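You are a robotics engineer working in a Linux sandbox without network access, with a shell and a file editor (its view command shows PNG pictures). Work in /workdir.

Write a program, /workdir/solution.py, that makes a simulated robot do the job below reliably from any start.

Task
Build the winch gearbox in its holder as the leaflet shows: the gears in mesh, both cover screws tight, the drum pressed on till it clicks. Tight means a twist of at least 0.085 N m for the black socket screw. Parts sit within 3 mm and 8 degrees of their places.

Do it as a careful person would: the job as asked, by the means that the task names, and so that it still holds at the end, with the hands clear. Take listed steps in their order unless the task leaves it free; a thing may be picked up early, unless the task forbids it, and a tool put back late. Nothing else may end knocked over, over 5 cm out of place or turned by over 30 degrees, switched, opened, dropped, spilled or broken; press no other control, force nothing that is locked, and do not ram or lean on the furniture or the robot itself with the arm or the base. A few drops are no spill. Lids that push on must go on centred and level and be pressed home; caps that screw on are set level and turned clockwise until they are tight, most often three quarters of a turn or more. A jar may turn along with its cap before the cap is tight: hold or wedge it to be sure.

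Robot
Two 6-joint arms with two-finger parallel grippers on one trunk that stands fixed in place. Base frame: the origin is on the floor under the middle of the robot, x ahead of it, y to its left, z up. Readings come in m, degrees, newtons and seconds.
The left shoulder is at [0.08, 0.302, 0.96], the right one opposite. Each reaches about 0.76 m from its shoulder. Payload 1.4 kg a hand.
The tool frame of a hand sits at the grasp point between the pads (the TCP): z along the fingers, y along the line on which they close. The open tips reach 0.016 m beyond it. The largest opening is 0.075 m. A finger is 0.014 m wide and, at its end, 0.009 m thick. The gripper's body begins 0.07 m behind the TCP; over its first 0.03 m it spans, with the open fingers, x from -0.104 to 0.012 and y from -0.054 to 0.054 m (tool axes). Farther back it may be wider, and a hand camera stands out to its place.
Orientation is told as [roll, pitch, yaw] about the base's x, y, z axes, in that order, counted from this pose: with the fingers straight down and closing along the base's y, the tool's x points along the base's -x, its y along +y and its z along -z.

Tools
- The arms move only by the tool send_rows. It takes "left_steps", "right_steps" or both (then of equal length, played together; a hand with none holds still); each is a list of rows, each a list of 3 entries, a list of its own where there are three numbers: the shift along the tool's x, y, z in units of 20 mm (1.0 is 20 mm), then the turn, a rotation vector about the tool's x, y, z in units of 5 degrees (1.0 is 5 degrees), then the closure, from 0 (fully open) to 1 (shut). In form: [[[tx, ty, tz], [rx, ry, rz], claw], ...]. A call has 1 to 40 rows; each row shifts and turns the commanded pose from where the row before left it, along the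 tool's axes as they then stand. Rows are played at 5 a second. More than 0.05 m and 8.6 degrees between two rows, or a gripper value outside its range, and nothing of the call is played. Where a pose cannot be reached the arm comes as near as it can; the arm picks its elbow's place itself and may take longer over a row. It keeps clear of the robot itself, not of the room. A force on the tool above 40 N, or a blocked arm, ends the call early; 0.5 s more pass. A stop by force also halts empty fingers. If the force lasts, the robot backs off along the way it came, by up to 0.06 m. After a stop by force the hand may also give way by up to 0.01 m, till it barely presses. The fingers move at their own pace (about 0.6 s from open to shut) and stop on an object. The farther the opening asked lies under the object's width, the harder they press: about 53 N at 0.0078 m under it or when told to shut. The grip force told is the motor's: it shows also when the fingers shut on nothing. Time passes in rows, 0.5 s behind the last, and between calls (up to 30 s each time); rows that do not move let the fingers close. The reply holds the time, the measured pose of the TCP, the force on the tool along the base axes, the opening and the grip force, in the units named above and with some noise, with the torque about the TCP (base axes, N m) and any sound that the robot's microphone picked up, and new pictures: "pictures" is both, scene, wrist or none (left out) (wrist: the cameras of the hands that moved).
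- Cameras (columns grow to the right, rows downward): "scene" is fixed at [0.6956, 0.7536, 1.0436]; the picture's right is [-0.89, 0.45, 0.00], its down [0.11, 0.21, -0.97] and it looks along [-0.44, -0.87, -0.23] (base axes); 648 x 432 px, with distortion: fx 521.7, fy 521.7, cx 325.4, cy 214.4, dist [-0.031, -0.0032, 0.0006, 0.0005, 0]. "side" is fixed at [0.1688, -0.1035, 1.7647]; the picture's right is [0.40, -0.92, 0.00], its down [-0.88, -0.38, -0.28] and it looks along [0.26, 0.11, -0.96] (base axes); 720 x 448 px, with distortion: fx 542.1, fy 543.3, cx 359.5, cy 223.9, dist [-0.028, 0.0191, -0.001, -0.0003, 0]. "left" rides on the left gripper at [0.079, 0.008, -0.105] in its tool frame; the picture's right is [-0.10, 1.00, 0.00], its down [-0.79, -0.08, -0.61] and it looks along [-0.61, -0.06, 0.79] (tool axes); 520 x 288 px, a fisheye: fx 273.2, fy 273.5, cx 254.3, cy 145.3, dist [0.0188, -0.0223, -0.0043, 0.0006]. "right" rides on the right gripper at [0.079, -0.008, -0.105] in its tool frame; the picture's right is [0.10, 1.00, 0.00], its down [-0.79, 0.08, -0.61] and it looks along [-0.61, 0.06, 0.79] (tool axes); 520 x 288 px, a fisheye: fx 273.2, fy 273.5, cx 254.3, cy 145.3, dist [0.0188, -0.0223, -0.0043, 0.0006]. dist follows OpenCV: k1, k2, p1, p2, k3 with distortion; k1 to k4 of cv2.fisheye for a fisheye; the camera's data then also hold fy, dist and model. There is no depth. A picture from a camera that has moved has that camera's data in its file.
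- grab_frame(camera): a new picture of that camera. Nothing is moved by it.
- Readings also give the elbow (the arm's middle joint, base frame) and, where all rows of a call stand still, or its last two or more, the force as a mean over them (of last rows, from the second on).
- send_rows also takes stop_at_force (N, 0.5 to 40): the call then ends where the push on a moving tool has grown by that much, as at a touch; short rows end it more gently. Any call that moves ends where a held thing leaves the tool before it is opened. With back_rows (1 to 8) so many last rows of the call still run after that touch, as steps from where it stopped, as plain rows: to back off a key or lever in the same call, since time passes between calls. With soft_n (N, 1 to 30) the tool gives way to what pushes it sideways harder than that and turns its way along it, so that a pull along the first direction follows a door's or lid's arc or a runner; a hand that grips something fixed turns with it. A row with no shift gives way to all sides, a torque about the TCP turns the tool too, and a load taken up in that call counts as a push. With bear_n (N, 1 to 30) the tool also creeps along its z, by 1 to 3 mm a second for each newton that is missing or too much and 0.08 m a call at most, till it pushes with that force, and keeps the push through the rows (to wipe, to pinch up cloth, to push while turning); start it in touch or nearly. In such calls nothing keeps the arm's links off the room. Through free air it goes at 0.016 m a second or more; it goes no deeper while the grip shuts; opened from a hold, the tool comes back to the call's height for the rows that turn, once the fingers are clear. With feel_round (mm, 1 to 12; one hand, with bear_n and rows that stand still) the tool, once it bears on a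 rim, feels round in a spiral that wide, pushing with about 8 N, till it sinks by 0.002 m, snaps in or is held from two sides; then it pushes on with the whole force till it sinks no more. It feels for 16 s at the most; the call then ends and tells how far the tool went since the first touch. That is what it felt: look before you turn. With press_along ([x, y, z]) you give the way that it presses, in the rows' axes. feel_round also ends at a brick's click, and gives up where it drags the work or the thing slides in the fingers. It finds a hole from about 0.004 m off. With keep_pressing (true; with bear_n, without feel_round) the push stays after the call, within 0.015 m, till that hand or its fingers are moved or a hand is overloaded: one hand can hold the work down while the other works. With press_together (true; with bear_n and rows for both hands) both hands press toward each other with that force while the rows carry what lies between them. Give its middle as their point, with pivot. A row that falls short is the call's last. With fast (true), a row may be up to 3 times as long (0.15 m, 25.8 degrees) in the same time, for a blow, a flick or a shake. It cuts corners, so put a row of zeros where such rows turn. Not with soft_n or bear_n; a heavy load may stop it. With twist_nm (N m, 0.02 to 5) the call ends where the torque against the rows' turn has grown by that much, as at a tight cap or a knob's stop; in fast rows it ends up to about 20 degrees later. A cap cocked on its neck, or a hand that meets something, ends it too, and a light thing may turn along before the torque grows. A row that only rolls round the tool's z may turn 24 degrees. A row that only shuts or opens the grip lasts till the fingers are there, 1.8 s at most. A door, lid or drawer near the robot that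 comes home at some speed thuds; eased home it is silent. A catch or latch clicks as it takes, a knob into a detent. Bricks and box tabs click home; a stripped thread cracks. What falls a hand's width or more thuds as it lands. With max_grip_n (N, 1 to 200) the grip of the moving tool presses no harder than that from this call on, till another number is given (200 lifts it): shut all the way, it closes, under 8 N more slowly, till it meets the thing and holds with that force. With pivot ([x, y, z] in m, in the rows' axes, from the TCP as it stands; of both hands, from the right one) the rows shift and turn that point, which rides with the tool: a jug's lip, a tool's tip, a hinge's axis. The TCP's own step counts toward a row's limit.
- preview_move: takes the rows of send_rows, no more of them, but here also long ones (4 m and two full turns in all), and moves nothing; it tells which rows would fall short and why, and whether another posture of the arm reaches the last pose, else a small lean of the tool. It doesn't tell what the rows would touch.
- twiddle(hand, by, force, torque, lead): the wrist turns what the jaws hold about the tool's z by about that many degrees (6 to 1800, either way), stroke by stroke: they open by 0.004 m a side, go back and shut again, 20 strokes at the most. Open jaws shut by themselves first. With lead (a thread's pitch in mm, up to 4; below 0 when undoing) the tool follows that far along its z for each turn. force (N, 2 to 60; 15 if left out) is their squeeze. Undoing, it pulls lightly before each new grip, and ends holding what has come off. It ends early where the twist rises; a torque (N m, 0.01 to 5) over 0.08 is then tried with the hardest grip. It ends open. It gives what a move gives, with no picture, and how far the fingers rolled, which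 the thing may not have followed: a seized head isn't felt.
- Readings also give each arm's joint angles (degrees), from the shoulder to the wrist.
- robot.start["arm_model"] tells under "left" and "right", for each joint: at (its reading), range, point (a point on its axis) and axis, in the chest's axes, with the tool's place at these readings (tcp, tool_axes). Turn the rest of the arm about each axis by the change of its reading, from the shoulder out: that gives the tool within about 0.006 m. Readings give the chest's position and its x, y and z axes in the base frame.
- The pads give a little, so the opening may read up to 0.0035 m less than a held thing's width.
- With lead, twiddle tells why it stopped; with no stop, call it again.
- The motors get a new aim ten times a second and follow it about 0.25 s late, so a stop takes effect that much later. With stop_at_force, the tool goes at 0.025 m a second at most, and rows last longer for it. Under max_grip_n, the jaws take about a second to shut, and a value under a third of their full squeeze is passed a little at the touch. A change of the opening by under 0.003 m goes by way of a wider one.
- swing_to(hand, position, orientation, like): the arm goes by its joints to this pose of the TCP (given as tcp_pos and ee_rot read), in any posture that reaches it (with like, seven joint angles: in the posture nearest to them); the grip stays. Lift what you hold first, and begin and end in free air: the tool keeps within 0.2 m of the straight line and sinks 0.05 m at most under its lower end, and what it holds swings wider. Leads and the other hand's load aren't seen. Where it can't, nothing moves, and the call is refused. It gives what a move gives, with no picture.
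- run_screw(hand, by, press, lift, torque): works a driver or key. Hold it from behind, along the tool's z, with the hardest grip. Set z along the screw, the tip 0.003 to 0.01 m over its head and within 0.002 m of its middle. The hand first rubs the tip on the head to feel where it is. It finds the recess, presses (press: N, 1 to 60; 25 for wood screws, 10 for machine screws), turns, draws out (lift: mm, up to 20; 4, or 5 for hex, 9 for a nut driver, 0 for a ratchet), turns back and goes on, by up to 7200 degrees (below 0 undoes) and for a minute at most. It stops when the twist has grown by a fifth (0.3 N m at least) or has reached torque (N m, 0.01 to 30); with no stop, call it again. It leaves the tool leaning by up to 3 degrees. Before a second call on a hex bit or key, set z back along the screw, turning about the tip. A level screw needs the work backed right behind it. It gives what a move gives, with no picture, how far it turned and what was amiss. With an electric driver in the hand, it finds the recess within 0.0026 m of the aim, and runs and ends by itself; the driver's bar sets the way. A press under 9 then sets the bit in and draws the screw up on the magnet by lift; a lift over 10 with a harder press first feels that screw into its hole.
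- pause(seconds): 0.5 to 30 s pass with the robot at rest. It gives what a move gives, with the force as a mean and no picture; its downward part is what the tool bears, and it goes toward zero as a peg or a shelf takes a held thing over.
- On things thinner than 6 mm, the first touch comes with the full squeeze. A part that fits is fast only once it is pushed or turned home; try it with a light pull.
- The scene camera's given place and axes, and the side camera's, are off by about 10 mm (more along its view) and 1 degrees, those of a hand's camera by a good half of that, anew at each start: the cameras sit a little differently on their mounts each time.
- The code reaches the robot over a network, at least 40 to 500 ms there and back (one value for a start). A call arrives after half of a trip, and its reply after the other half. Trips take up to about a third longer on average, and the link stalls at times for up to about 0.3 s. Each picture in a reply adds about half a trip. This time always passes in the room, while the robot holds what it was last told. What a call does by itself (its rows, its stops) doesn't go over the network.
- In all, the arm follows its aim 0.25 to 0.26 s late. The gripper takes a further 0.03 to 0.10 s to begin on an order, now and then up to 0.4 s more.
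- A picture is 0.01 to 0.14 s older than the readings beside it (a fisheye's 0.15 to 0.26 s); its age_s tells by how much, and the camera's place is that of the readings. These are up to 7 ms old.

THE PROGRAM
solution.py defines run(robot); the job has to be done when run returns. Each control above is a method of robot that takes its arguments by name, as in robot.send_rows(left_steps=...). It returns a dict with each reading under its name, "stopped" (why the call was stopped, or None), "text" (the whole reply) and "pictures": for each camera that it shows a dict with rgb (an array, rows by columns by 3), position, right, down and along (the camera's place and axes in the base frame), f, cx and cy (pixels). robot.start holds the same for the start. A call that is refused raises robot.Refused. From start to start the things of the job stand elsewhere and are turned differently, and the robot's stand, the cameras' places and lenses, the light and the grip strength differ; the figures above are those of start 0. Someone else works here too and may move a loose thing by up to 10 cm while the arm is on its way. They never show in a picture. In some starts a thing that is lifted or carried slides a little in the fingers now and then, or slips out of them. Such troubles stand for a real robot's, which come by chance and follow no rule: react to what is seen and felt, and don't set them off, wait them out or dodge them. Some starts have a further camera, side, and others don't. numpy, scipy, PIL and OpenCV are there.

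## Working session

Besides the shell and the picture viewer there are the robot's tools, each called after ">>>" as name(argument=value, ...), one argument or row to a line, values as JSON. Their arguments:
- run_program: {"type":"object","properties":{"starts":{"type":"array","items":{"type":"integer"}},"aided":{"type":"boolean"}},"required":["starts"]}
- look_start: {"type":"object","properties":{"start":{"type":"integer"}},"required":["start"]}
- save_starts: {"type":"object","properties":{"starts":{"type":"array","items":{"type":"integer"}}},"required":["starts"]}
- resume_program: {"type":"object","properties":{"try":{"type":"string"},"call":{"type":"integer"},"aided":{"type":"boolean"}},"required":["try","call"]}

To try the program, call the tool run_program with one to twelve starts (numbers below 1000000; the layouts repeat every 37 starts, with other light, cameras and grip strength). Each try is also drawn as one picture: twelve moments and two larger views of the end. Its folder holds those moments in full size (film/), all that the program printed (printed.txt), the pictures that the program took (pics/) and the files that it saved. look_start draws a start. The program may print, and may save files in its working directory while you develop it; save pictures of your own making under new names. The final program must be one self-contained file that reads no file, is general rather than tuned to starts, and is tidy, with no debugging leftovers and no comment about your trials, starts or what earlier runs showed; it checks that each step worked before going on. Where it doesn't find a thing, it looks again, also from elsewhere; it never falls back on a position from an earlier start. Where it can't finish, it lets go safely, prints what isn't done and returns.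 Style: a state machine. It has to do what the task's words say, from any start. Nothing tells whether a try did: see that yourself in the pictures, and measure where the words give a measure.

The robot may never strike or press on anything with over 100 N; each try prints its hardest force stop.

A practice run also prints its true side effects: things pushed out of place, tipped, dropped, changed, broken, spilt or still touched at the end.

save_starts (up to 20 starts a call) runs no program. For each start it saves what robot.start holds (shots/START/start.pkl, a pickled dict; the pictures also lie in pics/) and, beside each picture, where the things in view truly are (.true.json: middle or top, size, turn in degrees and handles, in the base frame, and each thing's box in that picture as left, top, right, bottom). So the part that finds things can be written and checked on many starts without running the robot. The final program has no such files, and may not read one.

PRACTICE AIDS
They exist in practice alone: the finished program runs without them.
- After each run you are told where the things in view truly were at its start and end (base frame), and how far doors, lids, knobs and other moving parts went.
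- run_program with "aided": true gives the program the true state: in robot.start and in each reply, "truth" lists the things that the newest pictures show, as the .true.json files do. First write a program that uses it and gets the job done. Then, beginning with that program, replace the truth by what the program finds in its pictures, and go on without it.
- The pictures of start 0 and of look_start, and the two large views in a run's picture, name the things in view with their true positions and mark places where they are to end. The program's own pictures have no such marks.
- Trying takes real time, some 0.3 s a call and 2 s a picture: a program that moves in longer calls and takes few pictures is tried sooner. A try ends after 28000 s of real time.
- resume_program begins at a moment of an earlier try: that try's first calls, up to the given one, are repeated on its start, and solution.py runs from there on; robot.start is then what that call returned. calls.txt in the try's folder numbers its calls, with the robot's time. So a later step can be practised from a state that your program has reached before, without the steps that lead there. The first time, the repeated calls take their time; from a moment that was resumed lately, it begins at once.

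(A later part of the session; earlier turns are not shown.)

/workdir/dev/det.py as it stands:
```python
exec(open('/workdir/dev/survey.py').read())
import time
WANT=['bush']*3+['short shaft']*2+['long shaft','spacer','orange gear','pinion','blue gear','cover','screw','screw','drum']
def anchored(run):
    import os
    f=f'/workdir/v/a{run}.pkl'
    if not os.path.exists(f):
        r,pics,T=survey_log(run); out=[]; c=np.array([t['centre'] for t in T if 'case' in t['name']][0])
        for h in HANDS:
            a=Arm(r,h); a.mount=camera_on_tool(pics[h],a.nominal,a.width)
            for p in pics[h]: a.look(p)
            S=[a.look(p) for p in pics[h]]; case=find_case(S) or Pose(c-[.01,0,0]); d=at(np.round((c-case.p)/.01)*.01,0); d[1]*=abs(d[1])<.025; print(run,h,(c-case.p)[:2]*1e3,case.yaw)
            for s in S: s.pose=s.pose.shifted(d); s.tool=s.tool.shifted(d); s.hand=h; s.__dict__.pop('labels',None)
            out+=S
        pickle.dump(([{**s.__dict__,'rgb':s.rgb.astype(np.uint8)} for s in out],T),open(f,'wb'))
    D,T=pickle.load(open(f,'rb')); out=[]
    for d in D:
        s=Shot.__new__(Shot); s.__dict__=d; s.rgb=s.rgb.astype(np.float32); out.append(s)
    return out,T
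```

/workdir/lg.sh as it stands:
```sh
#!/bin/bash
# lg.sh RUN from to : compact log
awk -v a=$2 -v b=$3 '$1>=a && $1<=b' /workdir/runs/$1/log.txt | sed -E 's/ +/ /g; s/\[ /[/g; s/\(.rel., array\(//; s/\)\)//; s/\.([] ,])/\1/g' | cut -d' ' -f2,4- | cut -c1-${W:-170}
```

>>> run_program(
  starts=[149,154,160,162,168,172,176,183,178,179,180,184],
  aided=true,
)

```text
start 149: the program ran to its end; ended at 1048 s after 441 calls; force stops 0; side effects: none; picture: runs/043_start149/film.png
truly, at the start (base frame, m): bronze bush middle [0.287, -0.135, 0.747], turned -57.0 degrees; short steel shaft middle [0.54, 0.189, 0.769], turned -90.0 degrees; bronze bush middle [0.381, 0.19, 0.747], turned 170.0 degrees; short steel shaft middle [0.54, 0.155, 0.769], turned -90.0 degrees; bronze bush middle [0.574, -0.118, 0.747], turned 43.0 degrees; long steel shaft middle [0.54, 0.121, 0.777], turned -90.0 degrees; black spacer middle [0.304, 0.257, 0.744], turned 159.0 degrees; orange double gear middle [0.297, 0.024, 0.749], turned 142.0 degrees; white pinion middle [0.354, 0.15, 0.749], turned 91.0 degrees; blue output gear middle [0.31, -0.262, 0.744], turned -60.0 degrees; clear gearbox cover middle [0.474, -0.16, 0.753], turned -124.0 degrees; black socket screw middle [0.579, 0.088, 0.748], turned -12.0 degrees; black socket screw middle [0.266, -0.09, 0.748], turned 55.0 degrees; red winch drum middle [0.468, 0.006, 0.751], turned 171.0 degrees; address label middle [0.496, 0.39, 0.815], turned -90.0 degrees; teal mailer right inner wall middle [0.388, 0.534, 0.741], turned to -0.0 degrees (shut 90.0, open 0.0)
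truly, at the end (base frame, m): bronze bush middle [0.38, -0.022, 0.755], turned -30.0 degrees; short steel shaft middle [0.381, 0.038, 0.769], turned -87.0 degrees; bronze bush middle [0.381, 0.038, 0.755], turned 113.0 degrees; short steel shaft middle [0.38, 0.008, 0.769], turned 174.0 degrees; bronze bush middle [0.38, 0.008, 0.755], turned 104.0 degrees; long steel shaft middle [0.38, -0.022, 0.777], turned -115.0 degrees; black spacer middle [0.38, -0.022, 0.766], turned -155.0 degrees; orange double gear middle [0.38, 0.009, 0.771], turned -160.0 degrees; white pinion middle [0.381, 0.039, 0.771], turned 39.0 degrees; blue output gear middle [0.38, -0.021, 0.775], turned 3.0 degrees; clear gearbox cover middle [0.38, 0.0, 0.785], turned -91.0 degrees; black socket screw middle [0.38, -0.058, 0.786], turned 101.0 degrees; black socket screw middle [0.38, 0.058, 0.786], turned -156.0 degrees; red winch drum middle [0.38, -0.022, 0.803], turned -117.0 degrees; teal mailer right inner wall middle [0.388, 0.534, 0.741], turned to -0.0 degrees (shut 90.0, open 0.0); teal mailer right wall top middle [0.388, 0.563, 0.741], turned to -0.0 degrees (shut 90.0, open 0.0)
truly, parts that move: teal mailer right inner wall turns from 90 (shut) to 0 (open) degrees: -0 at the start, -0 to -0 on the way, -0 at the end; teal mailer right front ear turns from 90 (shut) to 0 (open) degrees: -0 at the start, -0 to -0 on the way, -0 at the end; teal mailer right wall top turns from 90 (shut) to 0 (open) degrees: -0 at the start, -0 to -0 on the way, -0 at the end

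start 154: the program ran to its end; ended at 1183 s after 448 calls; force stops 0; side effects: none; picture: runs/043_start154/film.png
truly, at the start (base frame, m): bronze bush middle [0.256, -0.219, 0.747], turned -81.0 degrees; short steel shaft middle [0.542, 0.101, 0.769], turned -101.0 degrees; bronze bush middle [0.504, -0.148, 0.747], turned 89.0 degrees; short steel shaft middle [0.536, 0.068, 0.769], turned -101.0 degrees; bronze bush middle [0.338, 0.2, 0.747], turned -86.0 degrees; long steel shaft middle [0.529, 0.034, 0.777], turned -101.0 degrees; black spacer middle [0.296, 0.038, 0.744], turned -161.0 degrees; orange double gear middle [0.427, -0.09, 0.749], turned 115.0 degrees; white pinion middle [0.271, 0.079, 0.749], turned -44.0 degrees; blue output gear middle [0.346, -0.299, 0.744], turned 49.0 degrees; clear gearbox cover middle [0.509, -0.248, 0.753], turned -119.0 degrees; black socket screw middle [0.4, -0.186, 0.748], turned -19.0 degrees; black socket screw middle [0.513, 0.171, 0.748], turned 98.0 degrees; red winch drum middle [0.327, 0.083, 0.751], turned 43.0 degrees; purple gearbox case middle [0.33, -0.1, 0.763], turned -90.0 degrees; red-handled hex key middle [0.511, -0.066, 0.789], turned -101.0 degrees
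truly, at the end (base frame, m): bronze bush middle [0.33, -0.122, 0.755], turned -59.0 degrees; short steel shaft middle [0.329, -0.062, 0.769], turned -62.0 degrees; short steel shaft middle [0.33, -0.092, 0.769], turned -135.0 degrees; long steel shaft middle [0.33, -0.122, 0.777], turned -102.0 degrees; black spacer middle [0.329, -0.122, 0.766], turned -129.0 degrees; orange double gear middle [0.33, -0.092, 0.771], turned 115.0 degrees; white pinion middle [0.329, -0.062, 0.771], turned -55.0 degrees; blue output gear middle [0.329, -0.122, 0.775], turned 126.0 degrees; clear gearbox cover middle [0.33, -0.1, 0.785], turned -90.0 degrees; black socket screw middle [0.33, -0.042, 0.786], turned 167.0 degrees; black socket screw middle [0.33, -0.158, 0.786], turned -56.0 degrees; red winch drum middle [0.33, -0.122, 0.803], turned 80.0 degrees; teal mailer right front ear middle [0.262, 0.499, 0.741], turned to -0.0 degrees (shut 90.0, open 0.0); teal mailer right inner wall middle [0.338, 0.434, 0.741], turned to -0.0 degrees (shut 90.0, open 0.0); teal mailer right wall top middle [0.338, 0.463, 0.741], turned to -0.0 degrees (shut 90.0, open 0.0); teal mailer right outer wall middle [0.338, 0.492, 0.741], turned to -0.0 degrees (shut 90.0, open 0.0)
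truly, parts that move: teal mailer right front ear turns from 90 (shut) to 0 (open) degrees: -0 at the start, -0 to -0 on the way, -0 at the end; teal mailer right inner wall turns from 90 (shut) to 0 (open) degrees: -0 at the start, -0 to -0 on the way, -0 at the end; teal mailer right wall top turns from 90 (shut) to 0 (open) degrees: -0 at the start, -0 to -0 on the way, -0 at the end; teal mailer right outer wall turns from 90 (shut) to 0 (open) degrees: -0 at the start, -0 to -0 on the way, -0 at the end
approach: the bush is not where it was
run_down: the fingers stand 0 mm apart on the screw

start 160: the program ran to its end; ended at 1032 s after 463 calls; force stops 0; side effects: none; picture: runs/043_start160/film.png
truly, at the start (base frame, m): bronze bush middle [0.334, 0.188, 0.747], turned -60.0 degrees; short steel shaft middle [0.536, 0.155, 0.769], turned -92.0 degrees; bronze bush middle [0.385, 0.139, 0.747], turned -92.0 degrees; short steel shaft middle [0.535, 0.121, 0.769], turned -92.0 degrees; bronze bush middle [0.408, 0.178, 0.747], turned 161.0 degrees; long steel shaft middle [0.534, 0.087, 0.777], turned -92.0 degrees; black spacer middle [0.5, 0.229, 0.744], turned -101.0 degrees; orange double gear middle [0.337, -0.195, 0.749], turned -38.0 degrees; white pinion middle [0.311, -0.075, 0.749], turned -143.0 degrees; blue output gear middle [0.543, -0.236, 0.744], turned -89.0 degrees; clear gearbox cover middle [0.553, -0.116, 0.753], turned -87.0 degrees; black socket screw middle [0.579, 0.153, 0.748], turned -144.0 degrees; black socket screw middle [0.621, -0.147, 0.748], turned -107.0 degrees; red winch drum middle [0.448, -0.131, 0.751], turned -89.0 degrees; purple gearbox case middle [0.38, 0.0, 0.763], turned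 -90.0 degrees; teal mailer right front ear middle [0.312, 0.599, 0.741], turned to -0.0 degrees (shut 90.0, open 0.0)
truly, at the end (base frame, m): bronze bush middle [0.381, 0.038, 0.755], turned -113.0 degrees; short steel shaft middle [0.381, 0.038, 0.769], turned -164.0 degrees; bronze bush middle [0.38, 0.008, 0.755], turned -130.0 degrees; short steel shaft middle [0.38, 0.008, 0.769], turned 170.0 degrees; bronze bush middle [0.38, -0.022, 0.755], turned 168.0 degrees; long steel shaft middle [0.38, -0.022, 0.777], turned -121.0 degrees; orange double gear middle [0.38, 0.008, 0.771], turned 21.0 degrees; white pinion middle [0.38, 0.038, 0.771], turned -95.0 degrees; blue output gear middle [0.38, -0.022, 0.775], turned -22.0 degrees; clear gearbox cover middle [0.38, 0.0, 0.785], turned -91.0 degrees; black socket screw middle [0.38, 0.058, 0.786], turned -24.0 degrees; black socket screw middle [0.38, -0.058, 0.786], turned 109.0 degrees; red winch drum middle [0.38, -0.022, 0.803], turned -65.0 degrees; teal mailer right inner wall middle [0.388, 0.534, 0.741], turned to -0.0 degrees (shut 90.0, open 0.0); address label middle [0.496, 0.39, 0.815], turned -90.0 degrees; teal mailer right wall top middle [0.388, 0.563, 0.741], turned to -0.0 degrees (shut 90.0, open 0.0)
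truly, parts that move: teal mailer right front ear turns from 90 (shut) to 0 (open) degrees: -0 at the start, -0 to -0 on the way, -0 at the end; teal mailer right inner wall turns from 90 (shut) to 0 (open) degrees: -0 at the start, -0 to -0 on the way, -0 at the end; teal mailer right wall top turns from 90 (shut) to 0 (open) degrees: -0 at the start, -0 to -0 on the way, -0 at the end

start 162: the program ran to its end; ended at 1002 s after 425 calls; force stops 0; side effects: none; picture: runs/043_start162/film.png
truly, at the start (base frame, m): bronze bush middle [0.612, 0.238, 0.747], turned 119.0 degrees; short steel shaft middle [0.509, 0.221, 0.769], turned -82.0 degrees; bronze bush middle [0.454, 0.316, 0.747], turned -27.0 degrees; short steel shaft middle [0.514, 0.187, 0.769], turned -82.0 degrees; bronze bush middle [0.322, 0.3, 0.747], turned -180.0 degrees; long steel shaft middle [0.519, 0.154, 0.777], turned -82.0 degrees; black spacer middle [0.308, 0.05, 0.744], turned -56.0 degrees; orange double gear middle [0.398, 0.218, 0.749], turned -105.0 degrees; white pinion middle [0.31, 0.261, 0.749], turned -147.0 degrees; blue output gear middle [0.362, -0.098, 0.744], turned -107.0 degrees; clear gearbox cover middle [0.506, -0.058, 0.753], turned -85.0 degrees; black socket screw middle [0.447, 0.026, 0.748], turned -127.0 degrees; black socket screw middle [0.56, 0.297, 0.748], turned -155.0 degrees; red winch drum middle [0.457, -0.157, 0.751], turned -1.0 degrees; purple gearbox case middle [0.38, 0.05, 0.763], turned -90.0 degrees; red-handled hex key middle [0.533, 0.053, 0.789], turned -82.0 degrees
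truly, at the end (base frame, m): bronze bush middle [0.38, 0.058, 0.755], turned 45.0 degrees; short steel shaft middle [0.38, 0.088, 0.769], turned -146.0 degrees; bronze bush middle [0.38, 0.088, 0.755], turned -88.0 degrees; short steel shaft middle [0.38, 0.058, 0.769], turned -163.0 degrees; bronze bush middle [0.38, 0.028, 0.755], turned 147.0 degrees; long steel shaft middle [0.38, 0.028, 0.777], turned -93.0 degrees; orange double gear middle [0.38, 0.059, 0.771], turned -176.0 degrees; white pinion middle [0.38, 0.088, 0.771], turned 164.0 degrees; blue output gear middle [0.38, 0.029, 0.775], turned -85.0 degrees; clear gearbox cover middle [0.38, 0.051, 0.785], turned -91.0 degrees; black socket screw middle [0.38, -0.008, 0.786], turned 19.0 degrees; black socket screw middle [0.38, 0.108, 0.786], turned -16.0 degrees; red winch drum middle [0.38, 0.028, 0.803], turned 22.0 degrees; address label middle [0.496, 0.44, 0.815], turned -90.0 degrees; teal mailer right inner wall middle [0.388, 0.584, 0.741], turned to -0.0 degrees (shut 90.0, open 0.0); teal mailer right outer wall middle [0.388, 0.642, 0.741], turned to -0.0 degrees (shut 90.0, open 0.0)
truly, parts that move: teal mailer right inner wall turns from 90 (shut) to 0 (open) degrees: -0 at the start, -0 to -0 on the way, -0 at the end; teal mailer right outer wall turns from 90 (shut) to 0 (open) degrees: -0 at the start, -0 to -0 on the way, -0 at the end
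approach: the blue gear is not where it was

start 168: the program ran to its end; ended at 1252 s after 544 calls; force stops 0; side effects: none; picture: runs/043_start168/film.png
truly, at the start (base frame, m): bronze bush middle [0.554, 0.132, 0.747], turned 151.0 degrees; short steel shaft middle [0.494, 0.253, 0.769], turned -92.0 degrees; bronze bush middle [0.255, -0.067, 0.747], turned 143.0 degrees; short steel shaft middle [0.493, 0.219, 0.769], turned -92.0 degrees; bronze bush middle [0.391, 0.185, 0.747], turned 10.0 degrees; long steel shaft middle [0.491, 0.185, 0.777], turned -92.0 degrees; black spacer middle [0.564, 0.018, 0.744], turned -152.0 degrees; orange double gear middle [0.251, 0.043, 0.749], turned 52.0 degrees; white pinion middle [0.359, -0.159, 0.749], turned -135.0 degrees; blue output gear middle [0.262, -0.12, 0.744], turned -4.0 degrees; clear gearbox cover middle [0.497, -0.041, 0.753], turned -104.0 degrees; black socket screw middle [0.227, 0.124, 0.748], turned 75.0 degrees; black socket screw middle [0.383, 0.034, 0.748], turned -170.0 degrees; red winch drum middle [0.391, -0.08, 0.751], turned 33.0 degrees; red-handled hex key middle [0.487, 0.083, 0.789], turned -92.0 degrees; purple gearbox case middle [0.33, 0.05, 0.763], turned -90.0 degrees
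truly, at the end (base frame, m): bronze bush middle [0.33, 0.059, 0.755], turned 22.0 degrees; short steel shaft middle [0.33, 0.089, 0.769], turned -166.0 degrees; bronze bush middle [0.33, 0.029, 0.755], turned 135.0 degrees; short steel shaft middle [0.33, 0.059, 0.769], turned 180.0 degrees; bronze bush middle [0.33, 0.089, 0.755], turned -112.0 degrees; long steel shaft middle [0.33, 0.029, 0.777], turned -123.0 degrees; black spacer middle [0.33, 0.029, 0.766], turned -165.0 degrees; orange double gear middle [0.33, 0.059, 0.771], turned 28.0 degrees; white pinion middle [0.33, 0.089, 0.771], turned -88.0 degrees; blue output gear middle [0.329, 0.029, 0.775], turned 13.0 degrees; clear gearbox cover middle [0.33, 0.051, 0.785], turned -91.0 degrees; black socket screw middle [0.33, -0.008, 0.786], turned -102.0 degrees; black socket screw middle [0.33, 0.108, 0.786], turned -24.0 degrees; red winch drum middle [0.33, 0.029, 0.803], turned 32.0 degrees; address label middle [0.446, 0.44, 0.815], turned -90.0 degrees; teal mailer right inner wall middle [0.338, 0.584, 0.741], turned to -0.0 degrees (shut 90.0, open 0.0)
truly, parts that move: teal mailer right inner wall turns from 90 (shut) to 0 (open) degrees: -0 at the start, -0 to -0 on the way, -0 at the end
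run_down: the part has slipped out of the fingers

start 172: the program ran to its end; ended at 1259 s after 539 calls; force stops 0; side effects: none; picture: runs/043_start172/film.png
truly, at the start (base frame, m): bronze bush middle [0.354, 0.196, 0.747], turned -99.0 degrees; short steel shaft middle [0.468, 0.25, 0.769], turned -89.0 degrees; bronze bush middle [0.404, 0.34, 0.747], turned 54.0 degrees; short steel shaft middle [0.468, 0.216, 0.769], turned -89.0 degrees; bronze bush middle [0.265, 0.271, 0.747], turned -158.0 degrees; long steel shaft middle [0.469, 0.182, 0.777], turned -89.0 degrees; black spacer middle [0.569, 0.275, 0.744], turned -60.0 degrees; orange double gear middle [0.236, 0.167, 0.749], turned -49.0 degrees; white pinion middle [0.302, -0.111, 0.749], turned -67.0 degrees; blue output gear middle [0.341, -0.193, 0.744], turned -33.0 degrees; clear gearbox cover middle [0.466, -0.058, 0.753], turned -116.0 degrees; black socket screw middle [0.574, 0.024, 0.748], turned -171.0 degrees; black socket screw middle [0.576, 0.176, 0.748], turned 13.0 degrees; red winch drum middle [0.253, -0.138, 0.751], turned 48.0 degrees; purple gearbox case middle [0.33, 0.05, 0.763], turned -90.0 degrees; red-handled hex key middle [0.47, 0.08, 0.789], turned -89.0 degrees
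truly, at the end (base frame, m): bronze bush middle [0.331, 0.089, 0.755], turned -157.0 degrees; short steel shaft middle [0.331, 0.089, 0.769], turned 172.0 degrees; bronze bush middle [0.331, 0.059, 0.755], turned 68.0 degrees; short steel shaft middle [0.331, 0.059, 0.769], turned 145.0 degrees; bronze bush middle [0.331, 0.029, 0.755], turned -113.0 degrees; long steel shaft middle [0.331, 0.029, 0.777], turned -123.0 degrees; black spacer middle [0.331, 0.029, 0.766], turned 158.0 degrees; orange double gear middle [0.331, 0.06, 0.771], turned -70.0 degrees; white pinion middle [0.331, 0.089, 0.771], turned -41.0 degrees; blue output gear middle [0.331, 0.029, 0.775], turned 22.0 degrees; clear gearbox cover middle [0.331, 0.052, 0.785], turned -91.0 degrees; black socket screw middle [0.33, 0.109, 0.786], turned -57.0 degrees; black socket screw middle [0.33, -0.007, 0.786], turned 164.0 degrees; red winch drum middle [0.331, 0.029, 0.803], turned 36.0 degrees; address label middle [0.446, 0.44, 0.815], turned -90.0 degrees; teal mailer right inner wall middle [0.338, 0.584, 0.741], turned to -0.0 degrees (shut 90.0, open 0.0)
truly, parts that move: teal mailer right inner wall turns from 90 (shut) to 0 (open) degrees: -0 at the start, -0 to -0 on the way, -0 at the end
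grip: the fingers stand 3 mm apart on the spacer
grip: the fingers stand 15 mm apart on the spacer
run_down: the fingers stand 0 mm apart on the screw

start 176: the program ran to its end; ended at 1396 s after 472 calls; force stops 1, the hardest at 40 N; side effects: none; picture: runs/043_start176/film.png
truly, at the start (base frame, m): bronze bush middle [0.292, 0.314, 0.747], turned 100.0 degrees; short steel shaft middle [0.412, 0.325, 0.769], turned -91.0 degrees; bronze bush middle [0.478, 0.398, 0.747], turned -45.0 degrees; short steel shaft middle [0.412, 0.291, 0.769], turned -91.0 degrees; bronze bush middle [0.519, 0.182, 0.747], turned -142.0 degrees; long steel shaft middle [0.411, 0.257, 0.777], turned -91.0 degrees; black spacer middle [0.352, 0.106, 0.744], turned -109.0 degrees; orange double gear middle [0.183, 0.144, 0.749], turned -86.0 degrees; white pinion middle [0.231, -0.104, 0.749], turned -11.0 degrees; blue output gear middle [0.516, 0.014, 0.744], turned -87.0 degrees; clear gearbox cover middle [0.427, -0.053, 0.753], turned -82.0 degrees; black socket screw middle [0.534, 0.244, 0.748], turned 172.0 degrees; black socket screw middle [0.501, -0.034, 0.748], turned -123.0 degrees; red winch drum middle [0.311, -0.053, 0.751], turned 97.0 degrees; red-handled hex key middle [0.408, 0.155, 0.789], turned -91.0 degrees; purple gearbox case middle [0.28, 0.1, 0.763], turned -90.0 degrees
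truly, at the end (base frame, m): bronze bush middle [0.281, 0.139, 0.755], turned 22.0 degrees; short steel shaft middle [0.281, 0.139, 0.769], turned 161.0 degrees; bronze bush middle [0.281, 0.109, 0.755], turned -113.0 degrees; short steel shaft middle [0.281, 0.109, 0.769], turned -174.0 degrees; bronze bush middle [0.28, 0.079, 0.755], turned -152.0 degrees; long steel shaft middle [0.28, 0.079, 0.777], turned -133.0 degrees; black spacer middle [0.281, 0.079, 0.766], turned -1.0 degrees; orange double gear middle [0.281, 0.109, 0.771], turned -125.0 degrees; white pinion middle [0.281, 0.139, 0.771], turned -16.0 degrees; blue output gear middle [0.28, 0.079, 0.775], turned -92.0 degrees; clear gearbox cover middle [0.281, 0.102, 0.785], turned -90.0 degrees; black socket screw middle [0.28, 0.158, 0.786], turned -49.0 degrees; black socket screw middle [0.28, 0.042, 0.786], turned 26.0 degrees; red winch drum middle [0.28, 0.079, 0.803], turned 60.0 degrees; address label middle [0.396, 0.49, 0.815], turned -90.0 degrees; label feeder middle [0.441, 0.49, 0.777], turned -90.0 degrees
grip: the fingers stand 0 mm apart on the bush
run_down: the part has slipped out of the fingers

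start 183: the program ran to its end; ended at 1216 s after 471 calls; force stops 0; side effects: none; picture: runs/043_start183/film.png
truly, at the start (base frame, m): bronze bush middle [0.206, -0.049, 0.747], turned -13.0 degrees; short steel shaft middle [0.416, 0.329, 0.769], turned -107.0 degrees; bronze bush middle [0.245, 0.376, 0.747], turned 95.0 degrees; short steel shaft middle [0.406, 0.296, 0.769], turned -107.0 degrees; bronze bush middle [0.286, 0.186, 0.747], turned -143.0 degrees; long steel shaft middle [0.396, 0.264, 0.777], turned -107.0 degrees; black spacer middle [0.485, 0.31, 0.744], turned 163.0 degrees; orange double gear middle [0.399, 0.004, 0.749], turned 35.0 degrees; white pinion middle [0.272, 0.227, 0.749], turned -1.0 degrees; blue output gear middle [0.204, -0.124, 0.744], turned 156.0 degrees; clear gearbox cover middle [0.343, -0.154, 0.753], turned -92.0 degrees; black socket screw middle [0.216, -0.033, 0.748], turned 66.0 degrees; black socket screw middle [0.261, -0.131, 0.748], turned -53.0 degrees; red winch drum middle [0.184, 0.139, 0.751], turned 67.0 degrees; red-handled hex key middle [0.366, 0.166, 0.789], turned -107.0 degrees; cover rest middle [0.343, -0.151, 0.745], turned -92.0 degrees
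truly, at the end (base frame, m): bronze bush middle [0.28, 0.058, 0.755], turned -12.0 degrees; short steel shaft middle [0.28, 0.058, 0.769], turned -107.0 degrees; bronze bush middle [0.28, 0.088, 0.755], turned -49.0 degrees; short steel shaft middle [0.28, 0.088, 0.769], turned 122.0 degrees; bronze bush middle [0.28, 0.028, 0.755], turned 147.0 degrees; long steel shaft middle [0.28, 0.028, 0.777], turned -155.0 degrees; black spacer middle [0.28, 0.028, 0.766], turned -78.0 degrees; orange double gear middle [0.28, 0.058, 0.771], turned -14.0 degrees; white pinion middle [0.28, 0.088, 0.771], turned -1.0 degrees; blue output gear middle [0.28, 0.028, 0.775], turned -45.0 degrees; clear gearbox cover middle [0.28, 0.05, 0.785], turned -91.0 degrees; black socket screw middle [0.28, -0.008, 0.786], turned -73.0 degrees; black socket screw middle [0.28, 0.108, 0.786], turned 49.0 degrees; red winch drum middle [0.28, 0.028, 0.803], turned 19.0 degrees; address label middle [0.396, 0.44, 0.815], turned -90.0 degrees; label feeder middle [0.441, 0.44, 0.777], turned -90.0 degrees
grip: the bush is not where it was
run_down: the fingers stand 0 mm apart on the screw

start 178: the program ran to its end; ended at 1024 s after 431 calls; force stops 0; side effects: none; picture: runs/043_start178/film.png
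truly, at the start (base frame, m): bronze bush middle [0.629, 0.112, 0.747], turned -23.0 degrees; short steel shaft middle [0.565, 0.181, 0.769], turned -91.0 degrees; bronze bush middle [0.48, 0.069, 0.747], turned -176.0 degrees; short steel shaft middle [0.564, 0.147, 0.769], turned -91.0 degrees; bronze bush middle [0.273, 0.149, 0.747], turned -87.0 degrees; long steel shaft middle [0.564, 0.113, 0.777], turned -91.0 degrees; black spacer middle [0.426, 0.17, 0.744], turned 64.0 degrees; orange double gear middle [0.326, -0.221, 0.749], turned 180.0 degrees; white pinion middle [0.354, 0.223, 0.749], turned 159.0 degrees; blue output gear middle [0.624, -0.157, 0.744], turned 84.0 degrees; clear gearbox cover middle [0.485, -0.157, 0.753], turned -119.0 degrees; black socket screw middle [0.295, 0.282, 0.748], turned 35.0 degrees; black socket screw middle [0.521, 0.282, 0.748], turned -109.0 degrees; red winch drum middle [0.274, -0.056, 0.751], turned 119.0 degrees; purple gearbox case middle [0.38, 0.0, 0.763], turned -90.0 degrees; address label middle [0.496, 0.39, 0.815], turned -90.0 degrees
truly, at the end (base frame, m): bronze bush middle [0.38, 0.008, 0.755], turned -73.0 degrees; short steel shaft middle [0.381, 0.008, 0.769], turned -129.0 degrees; bronze bush middle [0.38, -0.021, 0.755], turned 158.0 degrees; short steel shaft middle [0.38, 0.038, 0.769], turned -37.0 degrees; bronze bush middle [0.38, 0.038, 0.755], turned -134.0 degrees; long steel shaft middle [0.38, -0.021, 0.777], turned -108.0 degrees; orange double gear middle [0.381, 0.009, 0.771], turned -95.0 degrees; white pinion middle [0.38, 0.039, 0.771], turned 72.0 degrees; blue output gear middle [0.38, -0.021, 0.775], turned -174.0 degrees; clear gearbox cover middle [0.38, 0.001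, 0.785], turned -90.0 degrees; black socket screw middle [0.38, 0.058, 0.786], turned 175.0 degrees; black socket screw middle [0.38, -0.058, 0.786], turned 99.0 degrees; red winch drum middle [0.38, -0.021, 0.803], turned 107.0 degrees; teal mailer right inner wall middle [0.388, 0.534, 0.741], turned to -0.0 degrees (shut 90.0, open 0.0); teal mailer right front ear middle [0.312, 0.599, 0.741], turned to -0.0 degrees (shut 90.0, open 0.0); address label middle [0.496, 0.39, 0.815], turned -90.0 degrees
truly, parts that move: teal mailer right inner wall turns from 90 (shut) to 0 (open) degrees: -0 at the start, -0 to -0 on the way, -0 at the end; teal mailer right front ear turns from 90 (shut) to 0 (open) degrees: -0 at the start, -0 to -0 on the way, -0 at the end

start 179: the program ran to its end; ended at 1038 s after 356 calls; force stops 0; side effects: none; picture: runs/043_start179/film.png
truly, at the start (base frame, m): bronze bush middle [0.336, 0.22, 0.747], turned 122.0 degrees; short steel shaft middle [0.541, 0.216, 0.769], turned -92.0 degrees; bronze bush middle [0.319, -0.127, 0.747], turned 147.0 degrees; short steel shaft middle [0.54, 0.182, 0.769], turned -92.0 degrees; bronze bush middle [0.475, 0.234, 0.747], turned 179.0 degrees; long steel shaft middle [0.539, 0.148, 0.777], turned -92.0 degrees; black spacer middle [0.455, 0.279, 0.744], turned 124.0 degrees; orange double gear middle [0.469, -0.03, 0.749], turned 89.0 degrees; white pinion middle [0.44, 0.156, 0.749], turned 42.0 degrees; blue output gear middle [0.483, -0.106, 0.744], turned 35.0 degrees; clear gearbox cover middle [0.58, -0.126, 0.753], turned -110.0 degrees; black socket screw middle [0.615, 0.011, 0.748], turned -163.0 degrees; black socket screw middle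 [0.432, 0.041, 0.748], turned -43.0 degrees; red winch drum middle [0.261, 0.1, 0.751], turned -124.0 degrees; address label middle [0.496, 0.39, 0.815], turned -90.0 degrees; red-handled hex key middle [0.536, 0.046, 0.789], turned -92.0 degrees
truly, at the end (base frame, m): bronze bush middle [0.381, 0.039, 0.755], turned 46.0 degrees; short steel shaft middle [0.381, 0.039, 0.769], turned -152.0 degrees; bronze bush middle [0.381, -0.021, 0.755], turned 163.0 degrees; short steel shaft middle [0.381, 0.009, 0.769], turned 171.0 degrees; bronze bush middle [0.381, 0.009, 0.755], turned -158.0 degrees; long steel shaft middle [0.381, -0.021, 0.777], turned -116.0 degrees; black spacer middle [0.455, 0.279, 0.744], turned 124.0 degrees; orange double gear middle [0.469, -0.03, 0.749], turned 89.0 degrees; white pinion middle [0.44, 0.156, 0.749], turned 42.0 degrees; blue output gear middle [0.483, -0.106, 0.744], turned 35.0 degrees; clear gearbox cover middle [0.58, -0.126, 0.753], turned -110.0 degrees; black socket screw middle [0.615, 0.011, 0.748], turned -163.0 degrees; black socket screw middle [0.432, 0.041, 0.748], turned -43.0 degrees; red winch drum middle [0.261, 0.1, 0.751], turned -124.0 degrees; teal mailer right inner wall middle [0.388, 0.534, 0.741], turned to -0.0 degrees (shut 90.0, open 0.0); teal mailer right front ear middle [0.311, 0.6, 0.741], turned to -0.0 degrees (shut 90.0, open 0.0)
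truly, parts that move: teal mailer right inner wall turns from 90 (shut) to 0 (open) degrees: -0 at the start, -0 to -0 on the way, -0 at the end; teal mailer right front ear turns from 90 (shut) to 0 (open) degrees: -0 at the start, -0 to -0 on the way, -0 at the end
choose: no way was found to take the spacer
approach: the spacer is not where it was
choose: no way was found to take the spacer
choose: no way was found to take the spacer
choose: no way was found to take the spacer
choose: no way was found to take the spacer
choose: no way was found to take the spacer
examine: the spacer is not where it was
not done: fit the spacer
not done: fit the orange gear
not done: fit the pinion
not done: fit the blue gear
not done: fit the cover
not done: fit the screw
not done: fit the screw
not done: start the screw
not done: tighten the screw
not done: tighten the screw
not done: fit the drum

start 180: the program ran to its end; ended at 1070 s after 417 calls; force stops 0; side effects: none; picture: runs/043_start180/film.png
truly, at the start (base frame, m): bronze bush middle [0.299, 0.272, 0.747], turned 98.0 degrees; short steel shaft middle [0.516, 0.267, 0.769], turned -96.0 degrees; bronze bush middle [0.387, 0.242, 0.747], turned 117.0 degrees; short steel shaft middle [0.512, 0.233, 0.769], turned -96.0 degrees; bronze bush middle [0.28, 0.201, 0.747], turned -176.0 degrees; long steel shaft middle [0.509, 0.2, 0.777], turned -96.0 degrees; black spacer middle [0.605, 0.078, 0.744], turned -93.0 degrees; orange double gear middle [0.225, 0.024, 0.749], turned -96.0 degrees; white pinion middle [0.361, 0.199, 0.749], turned -141.0 degrees; blue output gear middle [0.505, -0.15, 0.744], turned 177.0 degrees; clear gearbox cover middle [0.504, -0.005, 0.753],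 turned -93.0 degrees; black socket screw middle [0.447, -0.068, 0.748], turned -69.0 degrees; black socket screw middle [0.461, -0.162, 0.748], turned -153.0 degrees; red winch drum middle [0.246, 0.139, 0.751], turned -78.0 degrees; red-handled hex key middle [0.498, 0.098, 0.789], turned -96.0 degrees; purple gearbox case middle [0.33, 0.05, 0.763], turned -90.0 degrees
truly, at the end (base frame, m): bronze bush middle [0.33, 0.059, 0.755], turned 41.0 degrees; short steel shaft middle [0.33, 0.088, 0.769], turned -179.0 degrees; bronze bush middle [0.33, 0.029, 0.755], turned 163.0 degrees; short steel shaft middle [0.33, 0.059, 0.77], turned -173.0 degrees; bronze bush middle [0.33, 0.089, 0.755], turned 119.0 degrees; long steel shaft middle [0.33, 0.029, 0.777], turned -129.0 degrees; black spacer middle [0.33, 0.029, 0.766], turned 47.0 degrees; orange double gear middle [0.33, 0.059, 0.771], turned -109.0 degrees; white pinion middle [0.33, 0.089, 0.771], turned 146.0 degrees; blue output gear middle [0.33, 0.029, 0.775], turned -70.0 degrees; clear gearbox cover middle [0.331, 0.051, 0.785], turned -90.0 degrees; black socket screw middle [0.33, 0.108, 0.786], turned 105.0 degrees; black socket screw middle [0.33, -0.008, 0.786], turned 31.0 degrees; red winch drum middle [0.33, 0.029, 0.803], turned -42.0 degrees; address label middle [0.446, 0.44, 0.815], turned -90.0 degrees; teal mailer right inner wall middle [0.338, 0.584, 0.741], turned to -0.0 degrees (shut 90.0, open 0.0)
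truly, parts that move: teal mailer right inner wall turns from 90 (shut) to 0 (open) degrees: -0 at the start, -0 to -0 on the way, -0 at the end
approach: the blue gear is not where it was

start 184: the program ran to its end; ended at 1201 s after 492 calls; force stops 0; side effects: none; picture: runs/043_start184/film.png
truly, at the start (base frame, m): bronze bush middle [0.278, 0.191, 0.747], turned 55.0 degrees; short steel shaft middle [0.476, 0.101, 0.769], turned -69.0 degrees; bronze bush middle [0.333, 0.184, 0.747], turned -8.0 degrees; short steel shaft middle [0.488, 0.069, 0.769], turned -69.0 degrees; bronze bush middle [0.602, 0.103, 0.747], turned -78.0 degrees; long steel shaft middle [0.501, 0.038, 0.777], turned -69.0 degrees; orange double gear middle [0.334, -0.198, 0.749], turned 160.0 degrees; white pinion middle [0.548, -0.193, 0.749], turned 128.0 degrees; blue output gear middle [0.304, -0.28, 0.744], turned -130.0 degrees; clear gearbox cover middle [0.463, -0.175, 0.753], turned -88.0 degrees; black socket screw middle [0.581, -0.241, 0.748], turned -152.0 degrees; black socket screw middle [0.473, 0.231, 0.748], turned 148.0 degrees; red winch drum middle [0.545, -0.125, 0.751], turned 42.0 degrees; purple gearbox case middle [0.38, -0.05, 0.763], turned -90.0 degrees; red-handled hex key middle [0.537, -0.057, 0.789], turned -69.0 degrees; cover rest middle [0.463, -0.172, 0.745], turned -88.0 degrees
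truly, at the end (base frame, m): bronze bush middle [0.38, -0.012, 0.755], turned -5.0 degrees; short steel shaft middle [0.38, -0.012, 0.769], turned -126.0 degrees; short steel shaft middle [0.38, -0.042, 0.769], turned -117.0 degrees; bronze bush middle [0.38, -0.042, 0.755], turned -125.0 degrees; long steel shaft middle [0.38, -0.072, 0.777], turned -80.0 degrees; orange double gear middle [0.38, -0.042, 0.771], turned -139.0 degrees; white pinion middle [0.38, -0.012, 0.771], turned 128.0 degrees; blue output gear middle [0.38, -0.072, 0.775], turned -71.0 degrees; clear gearbox cover middle [0.381, -0.05, 0.785], turned -89.0 degrees; black socket screw middle [0.38, -0.108, 0.786], turned 122.0 degrees; black socket screw middle [0.38, 0.008, 0.786], turned -13.0 degrees; red winch drum middle [0.381, -0.072, 0.803], turned 162.0 degrees; teal mailer right front ear middle [0.312, 0.549, 0.741], turned to -0.0 degrees (shut 90.0, open 0.0); teal mailer right inner wall middle [0.388, 0.484, 0.741], turned to -0.0 degrees (shut 90.0, open 0.0); teal mailer right wall top middle [0.388, 0.513, 0.741], turned to -0.0 degrees (shut 90.0, open 0.0); teal mailer right outer wall middle [0.388, 0.542, 0.741], turned to -0.0 degrees (shut 90.0, open 0.0)
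truly, parts that move: teal mailer right front ear turns from 90 (shut) to 0 (open) degrees: -0 at the start, -0 to -0 on the way, -0 at the end; teal mailer right inner wall turns from 90 (shut) to 0 (open) degrees: -0 at the start, -0 to -0 on the way, -0 at the end; teal mailer right wall top turns from 90 (shut) to 0 (open) degrees: -0 at the start, -0 to -0 on the way, -0 at the end; teal mailer right outer wall turns from 90 (shut) to 0 (open) degrees: -0 at the start, -0 to -0 on the way, -0 at the end
approach: the screw is not where it was
```

```bash
cd /workdir; grep -E "TROUBLE|found |  plan .*spacer|   case" runs/043_start179/log.txt | cut -c1-330 | head -24; for s in 154 168 172 176 183; do echo "--- $s"; grep -E "TROUBLE|STOP [a-z]" runs/043_start$s/log.txt | cut -c1-160; done
```

```text
  35   84.7    case [380.3   0.2 740. ] -0.06 block [538.3 131.8 740. ] cover [ 580 -126  750] long shaft [539 149 748] short shaft [541 217 748] short shaft [540 183 748] drum [262 100 740] orange gear [469 -30 740] blue gear [ 484 -105  740] pinion [441 155 740] bush [336 220 740] bush [476 236 740] screw [432  41 740] screw [
 156  340.0 !! TROUBLE no way was found to take the spacer
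 185  442.1    case [380.6   0.2 740. ] -0.01 block [538.6 132.6 740. ] cover [ 580 -126  750] blue gear [ 484 -105  740] drum [262 100 740] orange gear [467 -31 740] pinion [441 157 740] screw [432  41 740] screw [455 281 740] spacer [620   6 740]
 185  442.1    plan spacer [619.7   6.  740. ] right (48, 40, 0, False) 25.00 goal [ 441. -173.  740.] 18 ASIDE 4.08  tilt 40
 188  465.4 !! TROUBLE the spacer is not where it was
 201  505.8    found spacer [425.1  23.7 761.5] 30 90 ([0.455, 0.279, 0.744], 0, 124.0) examine
 206  530.6    found spacer [624.4  10.  745.5] 91 90 ([0.455, 0.279, 0.744], 0, 124.0) choose
 206  530.6 !! TROUBLE no way was found to take the spacer
 235  620.9    case [380.6   0.2 740. ] -0.01 block [538.6 132.4 740. ] cover [ 580 -126  750] blue gear [ 484 -107  740] drum [262 100 740] orange gear [469 -30 740] pinion [441 156 740] screw [432  41 740] screw [454 280 740] spacer [495 347 740]
 235  620.9 !! TROUBLE no way was found to take the spacer
 264  722.2    case [380.6   0.2 740. ] -0.01 block [538.9 132.1 740. ] cover [ 580 -126  750] drum [262 100 740] blue gear [ 485 -105  740] orange gear [469 -30 740] pinion [441 157 740] screw [432  41 740] screw [455 281 740] spacer [495 347 740]
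 264  722.2 !! TROUBLE no way was found to take the spacer
 293  821.0    case [380.6   0.2 740. ] -0.01 block [538.5 132.5 740. ] cover [ 579 -126  750] blue gear [ 484 -107  740] drum [262 100 740] orange gear [469 -29 740] pinion [441 157 740] screw [432  41 740] screw [452 276 740] spacer [495 347 740]
 293  821.0 !! TROUBLE no way was found to take the spacer
 322  918.0    case [380.6   0.2 740. ] -0.01 block [538.7 132.5 740. ] cover [ 580 -126  750] drum [262 100 740] blue gear [ 484 -107  740] orange gear [468 -30 740] pinion [441 159 740] screw [432  41 740] screw [455 281 740] spacer [495 347 740]
 322  918.0 !! TROUBLE no way was found to take the spacer
 351 1011.9    case [380.6   0.2 740. ] -0.01 block [538.7 132.4 740. ] cover [ 580 -126  750] drum [262 100 740] blue gear [ 484 -106  740] orange gear [468 -30 740] pinion [441 157 740] screw [432  41 740] screw [452 275 740] spacer~ [614  19 745]
 355 1032.2 !! TROUBLE the spacer is not where it was
--- 154
  39  117.2 !! TROUBLE the bush is not where it was
 374  952.4 !! TROUBLE the fingers stand 0 mm apart on the screw
 391 1014.0    STOP stopped in row 13 (left hand): the torque grew by the amount asked; the commanded pose is now the measured one
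 394 1019.0    STOP stopped in row 3 (left hand): the torque grew by the amount asked; the commanded pose is now the measured one
 423 1131.5    STOP stopped in row 5 (right hand): the torque grew by the amount asked; the commanded pose is now the measured one
 426 1136.1    STOP stopped in row 4 (right hand): the torque grew by the amount asked; the commanded pose is now the measured one
--- 168
 472 1046.8    STOP stopped in row 7 (left hand): the torque grew by the amount asked; the commanded pose is now the measured one
 475 1052.0    STOP stopped in row 5 (left hand): the torque grew by the amount asked; the commanded pose is now the measured one
 495 1121.7    STOP stopped in row 5 (left hand): the held thing left the tool; the commanded pose is now the measured one
 495 1121.7 !! TROUBLE the part has slipped out of the fingers
 511 1181.5    STOP stopped in row 17 (left hand): the torque grew by the amount asked; the commanded pose is now the measured one
 514 1191.9    STOP stopped in row 19 (left hand): the torque grew by the amount asked; the commanded pose is now the measured one
--- 172
 177  387.4 !! TROUBLE the fingers stand 3 mm apart on the spacer
 211  473.5 !! TROUBLE the fingers stand 15 mm apart on the spacer
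 458 1052.5 !! TROUBLE the fingers stand 0 mm apart on the screw
 470 1081.4    STOP stopped in row 6 (left hand): the torque grew by the amount asked; the commanded pose is now the measured one
 473 1085.2    STOP stopped in row 3 (left hand): the torque grew by the amount asked; the commanded pose is now the measured one
 501 1185.5    STOP stopped in row 6 (left hand): the torque grew by the amount asked; the commanded pose is now the measured one
 504 1190.6    STOP stopped in row 5 (left hand): the torque grew by the amount asked; the commanded pose is now the measured one
--- 176
  82  237.3 !! TROUBLE the fingers stand 0 mm apart on the bush
 208  632.6    STOP stopped in row 1 (left hand): the force on the tool passed its limit at 40 N (the readings are from after the stop); the
 403 1177.7    STOP stopped in row 20 (left hand): the torque grew by the amount asked; the commanded pose is now the measured one
 406 1183.5    STOP stopped in row 3 (left hand): the torque grew by the amount asked; the commanded pose is now the measured one
 430 1280.8    STOP stopped in row 7 (left hand): the held thing left the tool; the commanded pose is now the measured one
 430 1280.8 !! TROUBLE the part has slipped out of the fingers
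 442 1324.4    STOP stopped in row 14 (left hand): the torque grew by the amount asked; the commanded pose is now the measured one
 445 1335.2    STOP stopped in row 15 (left hand): the torque grew by the amount asked; the commanded pose is now the measured one
--- 183
  84  207.6 !! TROUBLE the bush is not where it was
 392  969.9    STOP stopped in row 6 (left hand): the torque grew by the amount asked; the commanded pose is now the measured one
 395  973.6    STOP stopped in row 3 (left hand): the torque grew by the amount asked; the commanded pose is now the measured one
 419 1065.6 !! TROUBLE the fingers stand 0 mm apart on the screw
 431 1096.6    STOP stopped in row 7 (left hand): the torque grew by the amount asked; the commanded pose is now the measured one
 434 1103.4    STOP stopped in row 8 (left hand): the torque grew by the amount asked; the commanded pose is now the measured one
```

```bash
cd /workdir && grep -E "   case" runs/043_start179/log.txt | head -1 | cut -c300-600; timeout 250 python3 dev/replay.py 043_start179 190 > /tmp/r.txt 2>&1; cat dev/t_det.py | head -40
```

```text
40] screw [432  41 740] screw [455 281 740] bush [ 319 -125  740] spacer [374  67 740]
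exec(open('/workdir/dev/det.py').read())
ims=[];cr=[]
for run in [r for r in RUNS if '25' not in r]:
    S,T=anchored(run); [setattr(s,"hidden",s.hidden|trunk_mask(s)) for s in S]; t0=time.time(); B=Bench(); B.case=find_case(S); B.read(S,WANT)
    tt=lambda k:[t for t in T if k in t['name']]
    o=f'{run[9:]} {time.time()-t0:.0f}s'
    for n,p in (('parts block',B.block),('gearbox cover',B.rest)):
        for t in tt(n)[:1]: o+=f' {n[-5:]} {np.round((p.p-t["centre"])[:2]*1e3,1)} {wrap(p.yaw-t["yaw"]-90):.1f}' if p else f' NO {n}'
    for th in B.loose:
        d,t=min(((norm((th.middle-t['centre'])[:2]),t) for t in T if 'centre' in t),key=lambda x:x[0])
        if th.kind!='cover' and (KINDS.get(t['name'])!=th.kind or d>.006 or not th.upright):
            o+=f' | {th.kind} {th.lean:.0f} is {t["name"][-12:]} {d*1e3:.0f}'
            s=nearest_views(S,th.middle[None])[0]; c=s.project(th.middle); cr.append(overlay(s,[(th.pose@th.shape.outline(th.pose.inv()@s.pose.p)[0][::3],(255,255,0))],zoom=3,box=(c[0]-25,c[1]-25,c[0]+25,c[1]+25)))
    for k in set(WANT):
        if len(B.of_kind(k))<WANT.count(k): o+=' MISSING '+k
    print(o)
    h=B.relief().layers[1][::-2,::-2]; ims.append(np.dstack([np.clip(h.astype(float)**.5*16,0,255)]*3).astype(np.uint8)+np.uint8(B.mat[::-1,::-1,None]*(h[...,None]==0)*[0,60,0]))
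sv('/tmp/a.png',cv2.resize(tile([i[:400] for i in ims],4),None,fx=.55,fy=.55,interpolation=cv2.INTER_AREA)); cr and sv('/tmp/b.png',tile(cr,8))
```

```bash
cd /workdir && W=200 ./lg.sh 043_start154 366 377; echo; W=200 ./lg.sh 043_start168 490 497; echo; W=220 ./lg.sh 043_start176 200 212;  echo; W=220 ./lg.sh 043_start172 171 178; W=220 ./lg.sh 043_start172 196 214 | grep -v "snap\|look"
```

```text
366 run_down move 14 [341.8 -41.8 809.7] F [3 3 -0] w 8.00 ('T', 0.07, 43) 
367 run_down move 14 [340.2 -40.7 809 ] F [3 3 -1] w 19.80 ('T', -0.05, 133) 
368 run_down move 14 [341.4 -41.8 809.2] F [1 1 2] w 8.30 ('T', 0.07, 43) 
369 run_down move 14 [341.2 -41.4 808.4] F [3 4 -2] w 20.40 ('T', -0.03, 133) 
370 run_down move 14 [340.9 -42.8 808.9] F [-6 -5 1] w 7.80 ('T', 0.07, 43) 
371 run_down move 14 [340.9 -40.7 807.9] F [2 3 -0] w 19.90 ('T', -0.02, 132) 
372 run_down move 14 [341.4 -41.6 809 ] F [4 3 0] w 8.00 ('T', 0.09, 44) 
373 run_down move 14 [340.2 -41.6 808.8] F [1 2 -0] w 20.00 ('T', -0.03, 133) 
374 run_down move 14 [340.7 -41.9 810.6] F [0 0 2] w 0.10 ('T', 0.03, 43) 
374 !! TROUBLE the fingers stand 0 mm apart on the screw
374 == recover screw
375 recover set_opening 2 [341 -41.5 810.5] F [-3 -3 1] w 20.00 
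375 == choose screw
375 == reach_screw screw
376 go_toward move 21 [241.1 -431.6 951.4] F [-0 -1 1] w 20.00 
377 go_toward move 29 [337.6 -42.9 829.1] F [0 1 2] w 19.80 

490 run_down move 18 [320.3 -16.8 809 ] F [4 -3 -1] w 19.40 ('T', -0.04, 19) 
491 run_down move 18 [320.3 -18.7 808.5] F [1 -2 1] w 8.10 ('T', 0.06, -100) 
492 run_down move 18 [319.9 -18 808.5] F [-1 2 -1] w 19.80 ('T', -0.07, 19) 
493 run_down move 18 [320.2 -18.8 809.5] F [2 -4 4] w 7.60 ('T', 0.05, -100) 
494 run_down move 18 [319.3 -17.6 808.8] F [3 -4 -1] w 19.80 ('T', -0.06, 19) 
495 STOP stopped in row 5 (left hand): the held thing left the tool; the commanded pose is now the measured one
495 !! TROUBLE the part has slipped out of the fingers
495 == recover screw
496 recover set_opening 2 [321.1 -19.6 811.6] F [2 -2 0] w 20.00 
496 == choose screw
496 == reach_screw screw
497 go_toward move 34 [319.2 -18.5 829.5] F [-0 0 2] w 20.00 

200 let_go set_opening 2 [376 60.3 737.3] F [-1 -1 3] w 25.30 
200 == choose orange gear
200 plan orange gear [376.8 59.2 740 ] left (-36, -4, 0, False) 32.00 goal [280.6 108.7 762.2] -84 step 8.35 tilt -4
200 == approach orange gear
201 go_toward move 32 [240.1 -430.7 950.3] F [-1 0 1] w 25.30 
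203 go_toward move 24 [376.1 58.5 786.1] F [-4 2 1] w 31.60 
204 look approach [-0.7 0.5 -1.1] 
204 see_thing [378.3 58.4 740 ] d [0 0 0 1.4 -0.8 0 ] share 0.88 ([0.378, 0.058, 0.749], 0, -85.0)
204 likeness 0.84
204 == grip orange gear
205 descend move 4 [378.7 57.6 775 ] F [-2 1 1] w 31.60 
206 look grip [0.4 0.4 -0.1] 
206 see_thing [378.2 58.4 740 ] d [0 0 0 -0 -0 -0] share 0.96 ([0.378, 0.058, 0.749], 0, -85.0)
206 likeness 0.84
207 descend move 3 [378.1 59 765.6] F [-6 3 2] w 31.60 
208 STOP stopped in row 1 (left hand): the force on the tool passed its limit at 40 N (the readings are from after the stop); the
208 close_on set_opening 2 [379.6 57.9 766.3] F [-3 2 3] w 15.70 STOP stops so far: 1, the hardest at 40 N
209 look close_on [0.3 0.1 -0.2] 
209 == carry orange gear
210 go_toward move 21 [-2.5, -0.2, 81.4] F [-0 -0 1] w 15.70 stops so far: 1, the hardest at 40 N
211 look carry [-0.8 -0.2 -0.7] 
211 see_case [280.5 100.8 740 ] d [0 -0 -0.1 -0.1 0.1 -0 ] share 0.56 
211 == thread orange gear
212 hover move 13 [0.3, 1.1, 55.1] F [-0 -0 2] w 15.70 stops so far: 1, the hardest at 40 N

172 go_toward move 20 [524.3 246.7 812.2] F [-0 -0 2] w 25.40 
173 look approach [0.8 -0.3 0.9] 
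173 == grip spacer
174 descend move 12 [524.8 246.3 765.4] F [-2 1 1] w 25.40 
175 look grip [0.4 0.8 -0.1] 
176 descend move 3 [524.7 246.7 758.2] F [0 -0 1] w 25.40 
177 close_on set_opening 2 [525.7 247.2 759.2] F [-2 1 2] w 2.90 
177 !! TROUBLE the fingers stand 3 mm apart on the spacer
177 == recover spacer
178 recover set_opening 2 [524.7 247.5 757.6] F [-2 0 1] w 25.20 
178 == search spacer
196 == carry spacer
197 go_toward move 39 [544.5 227.1 757.4] F [-7 1 1] w 8.00 
197 == set_down spacer
198 set_down sink touch 13 [545.5 227.2 748.5] F [5 -3 2] w 8.00 STOP 
199 set_down sink touch 7 [546.3 228.5 746.4] F [-6 0 7] w 8.00 
200 let_go set_opening 2 [546.1 228.7 748.1] F [-1 0 1] w 18.10 
200 == examine spacer
201 go_toward move 14 [535.7 230.9 804.4] F [1 -1 0] w 75.10 
203 go_toward move 24 [515.2 241 808.4] F [3 0 1] w 75.10 
204 see_thing [543.5 240.7 740 ] d [0 0 0 0.2 0.4 -0 ] share 0.36 ([0.569, 0.275, 0.744], 0, -60.0)
204 likeness 0.66
204 see_thing [541.4 239.9 740 ] d [0 0 0 -2.2 -0.8 -0 ] share 0.30 ([0.569, 0.275, 0.744], 0, -60.0)
204 likeness 0.45
204 found spacer [543.5 240.7 744.5] -90 0 ([0.569, 0.275, 0.744], 0, -60.0) choose
204 == choose spacer
204 plan spacer [543.5 240.7 740 ] left (132, 8, 0, False) 25.00 goal [320.5 17.9 762.2] 24 step 8.60 tilt 8
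204 == approach spacer
206 go_toward move 11 [543.6 240.3 777 ] F [-1 -1 2] w 25.30 
207 see_thing [540 239.9 740 ] d [0 0 0 -3.5 -0.8 -0 ] share 0.36 ([0.569, 0.275, 0.744], 0, -60.0)
207 likeness 0.39
207 == grip spacer
208 descend move 4 [543.3 240.2 765.7] F [-5 1 1] w 25.30 
209 see_thing [542.2 240.9 740 ] d [0 0 0 -1.3 0.3 -0 ] share 0.32 ([0.569, 0.275, 0.744], 0, -60.0)
209 likeness 0.49
210 descend move 3 [542.4 240.9 758.9] F [-5 1 1] w 25.30 
211 close_on set_opening 2 [542.8 241.4 757.4] F [2 -0 1] w 14.70 
211 !! TROUBLE the fingers stand 15 mm apart on the spacer
211 == recover spacer
212 recover set_opening 2 [542.7 241.1 757.6] F [3 -0 1] w 24.70 
212 == search spacer
213 go_toward move 28 [499.7 219.8 797.1] F [-0 -1 1] w 74.80 
```

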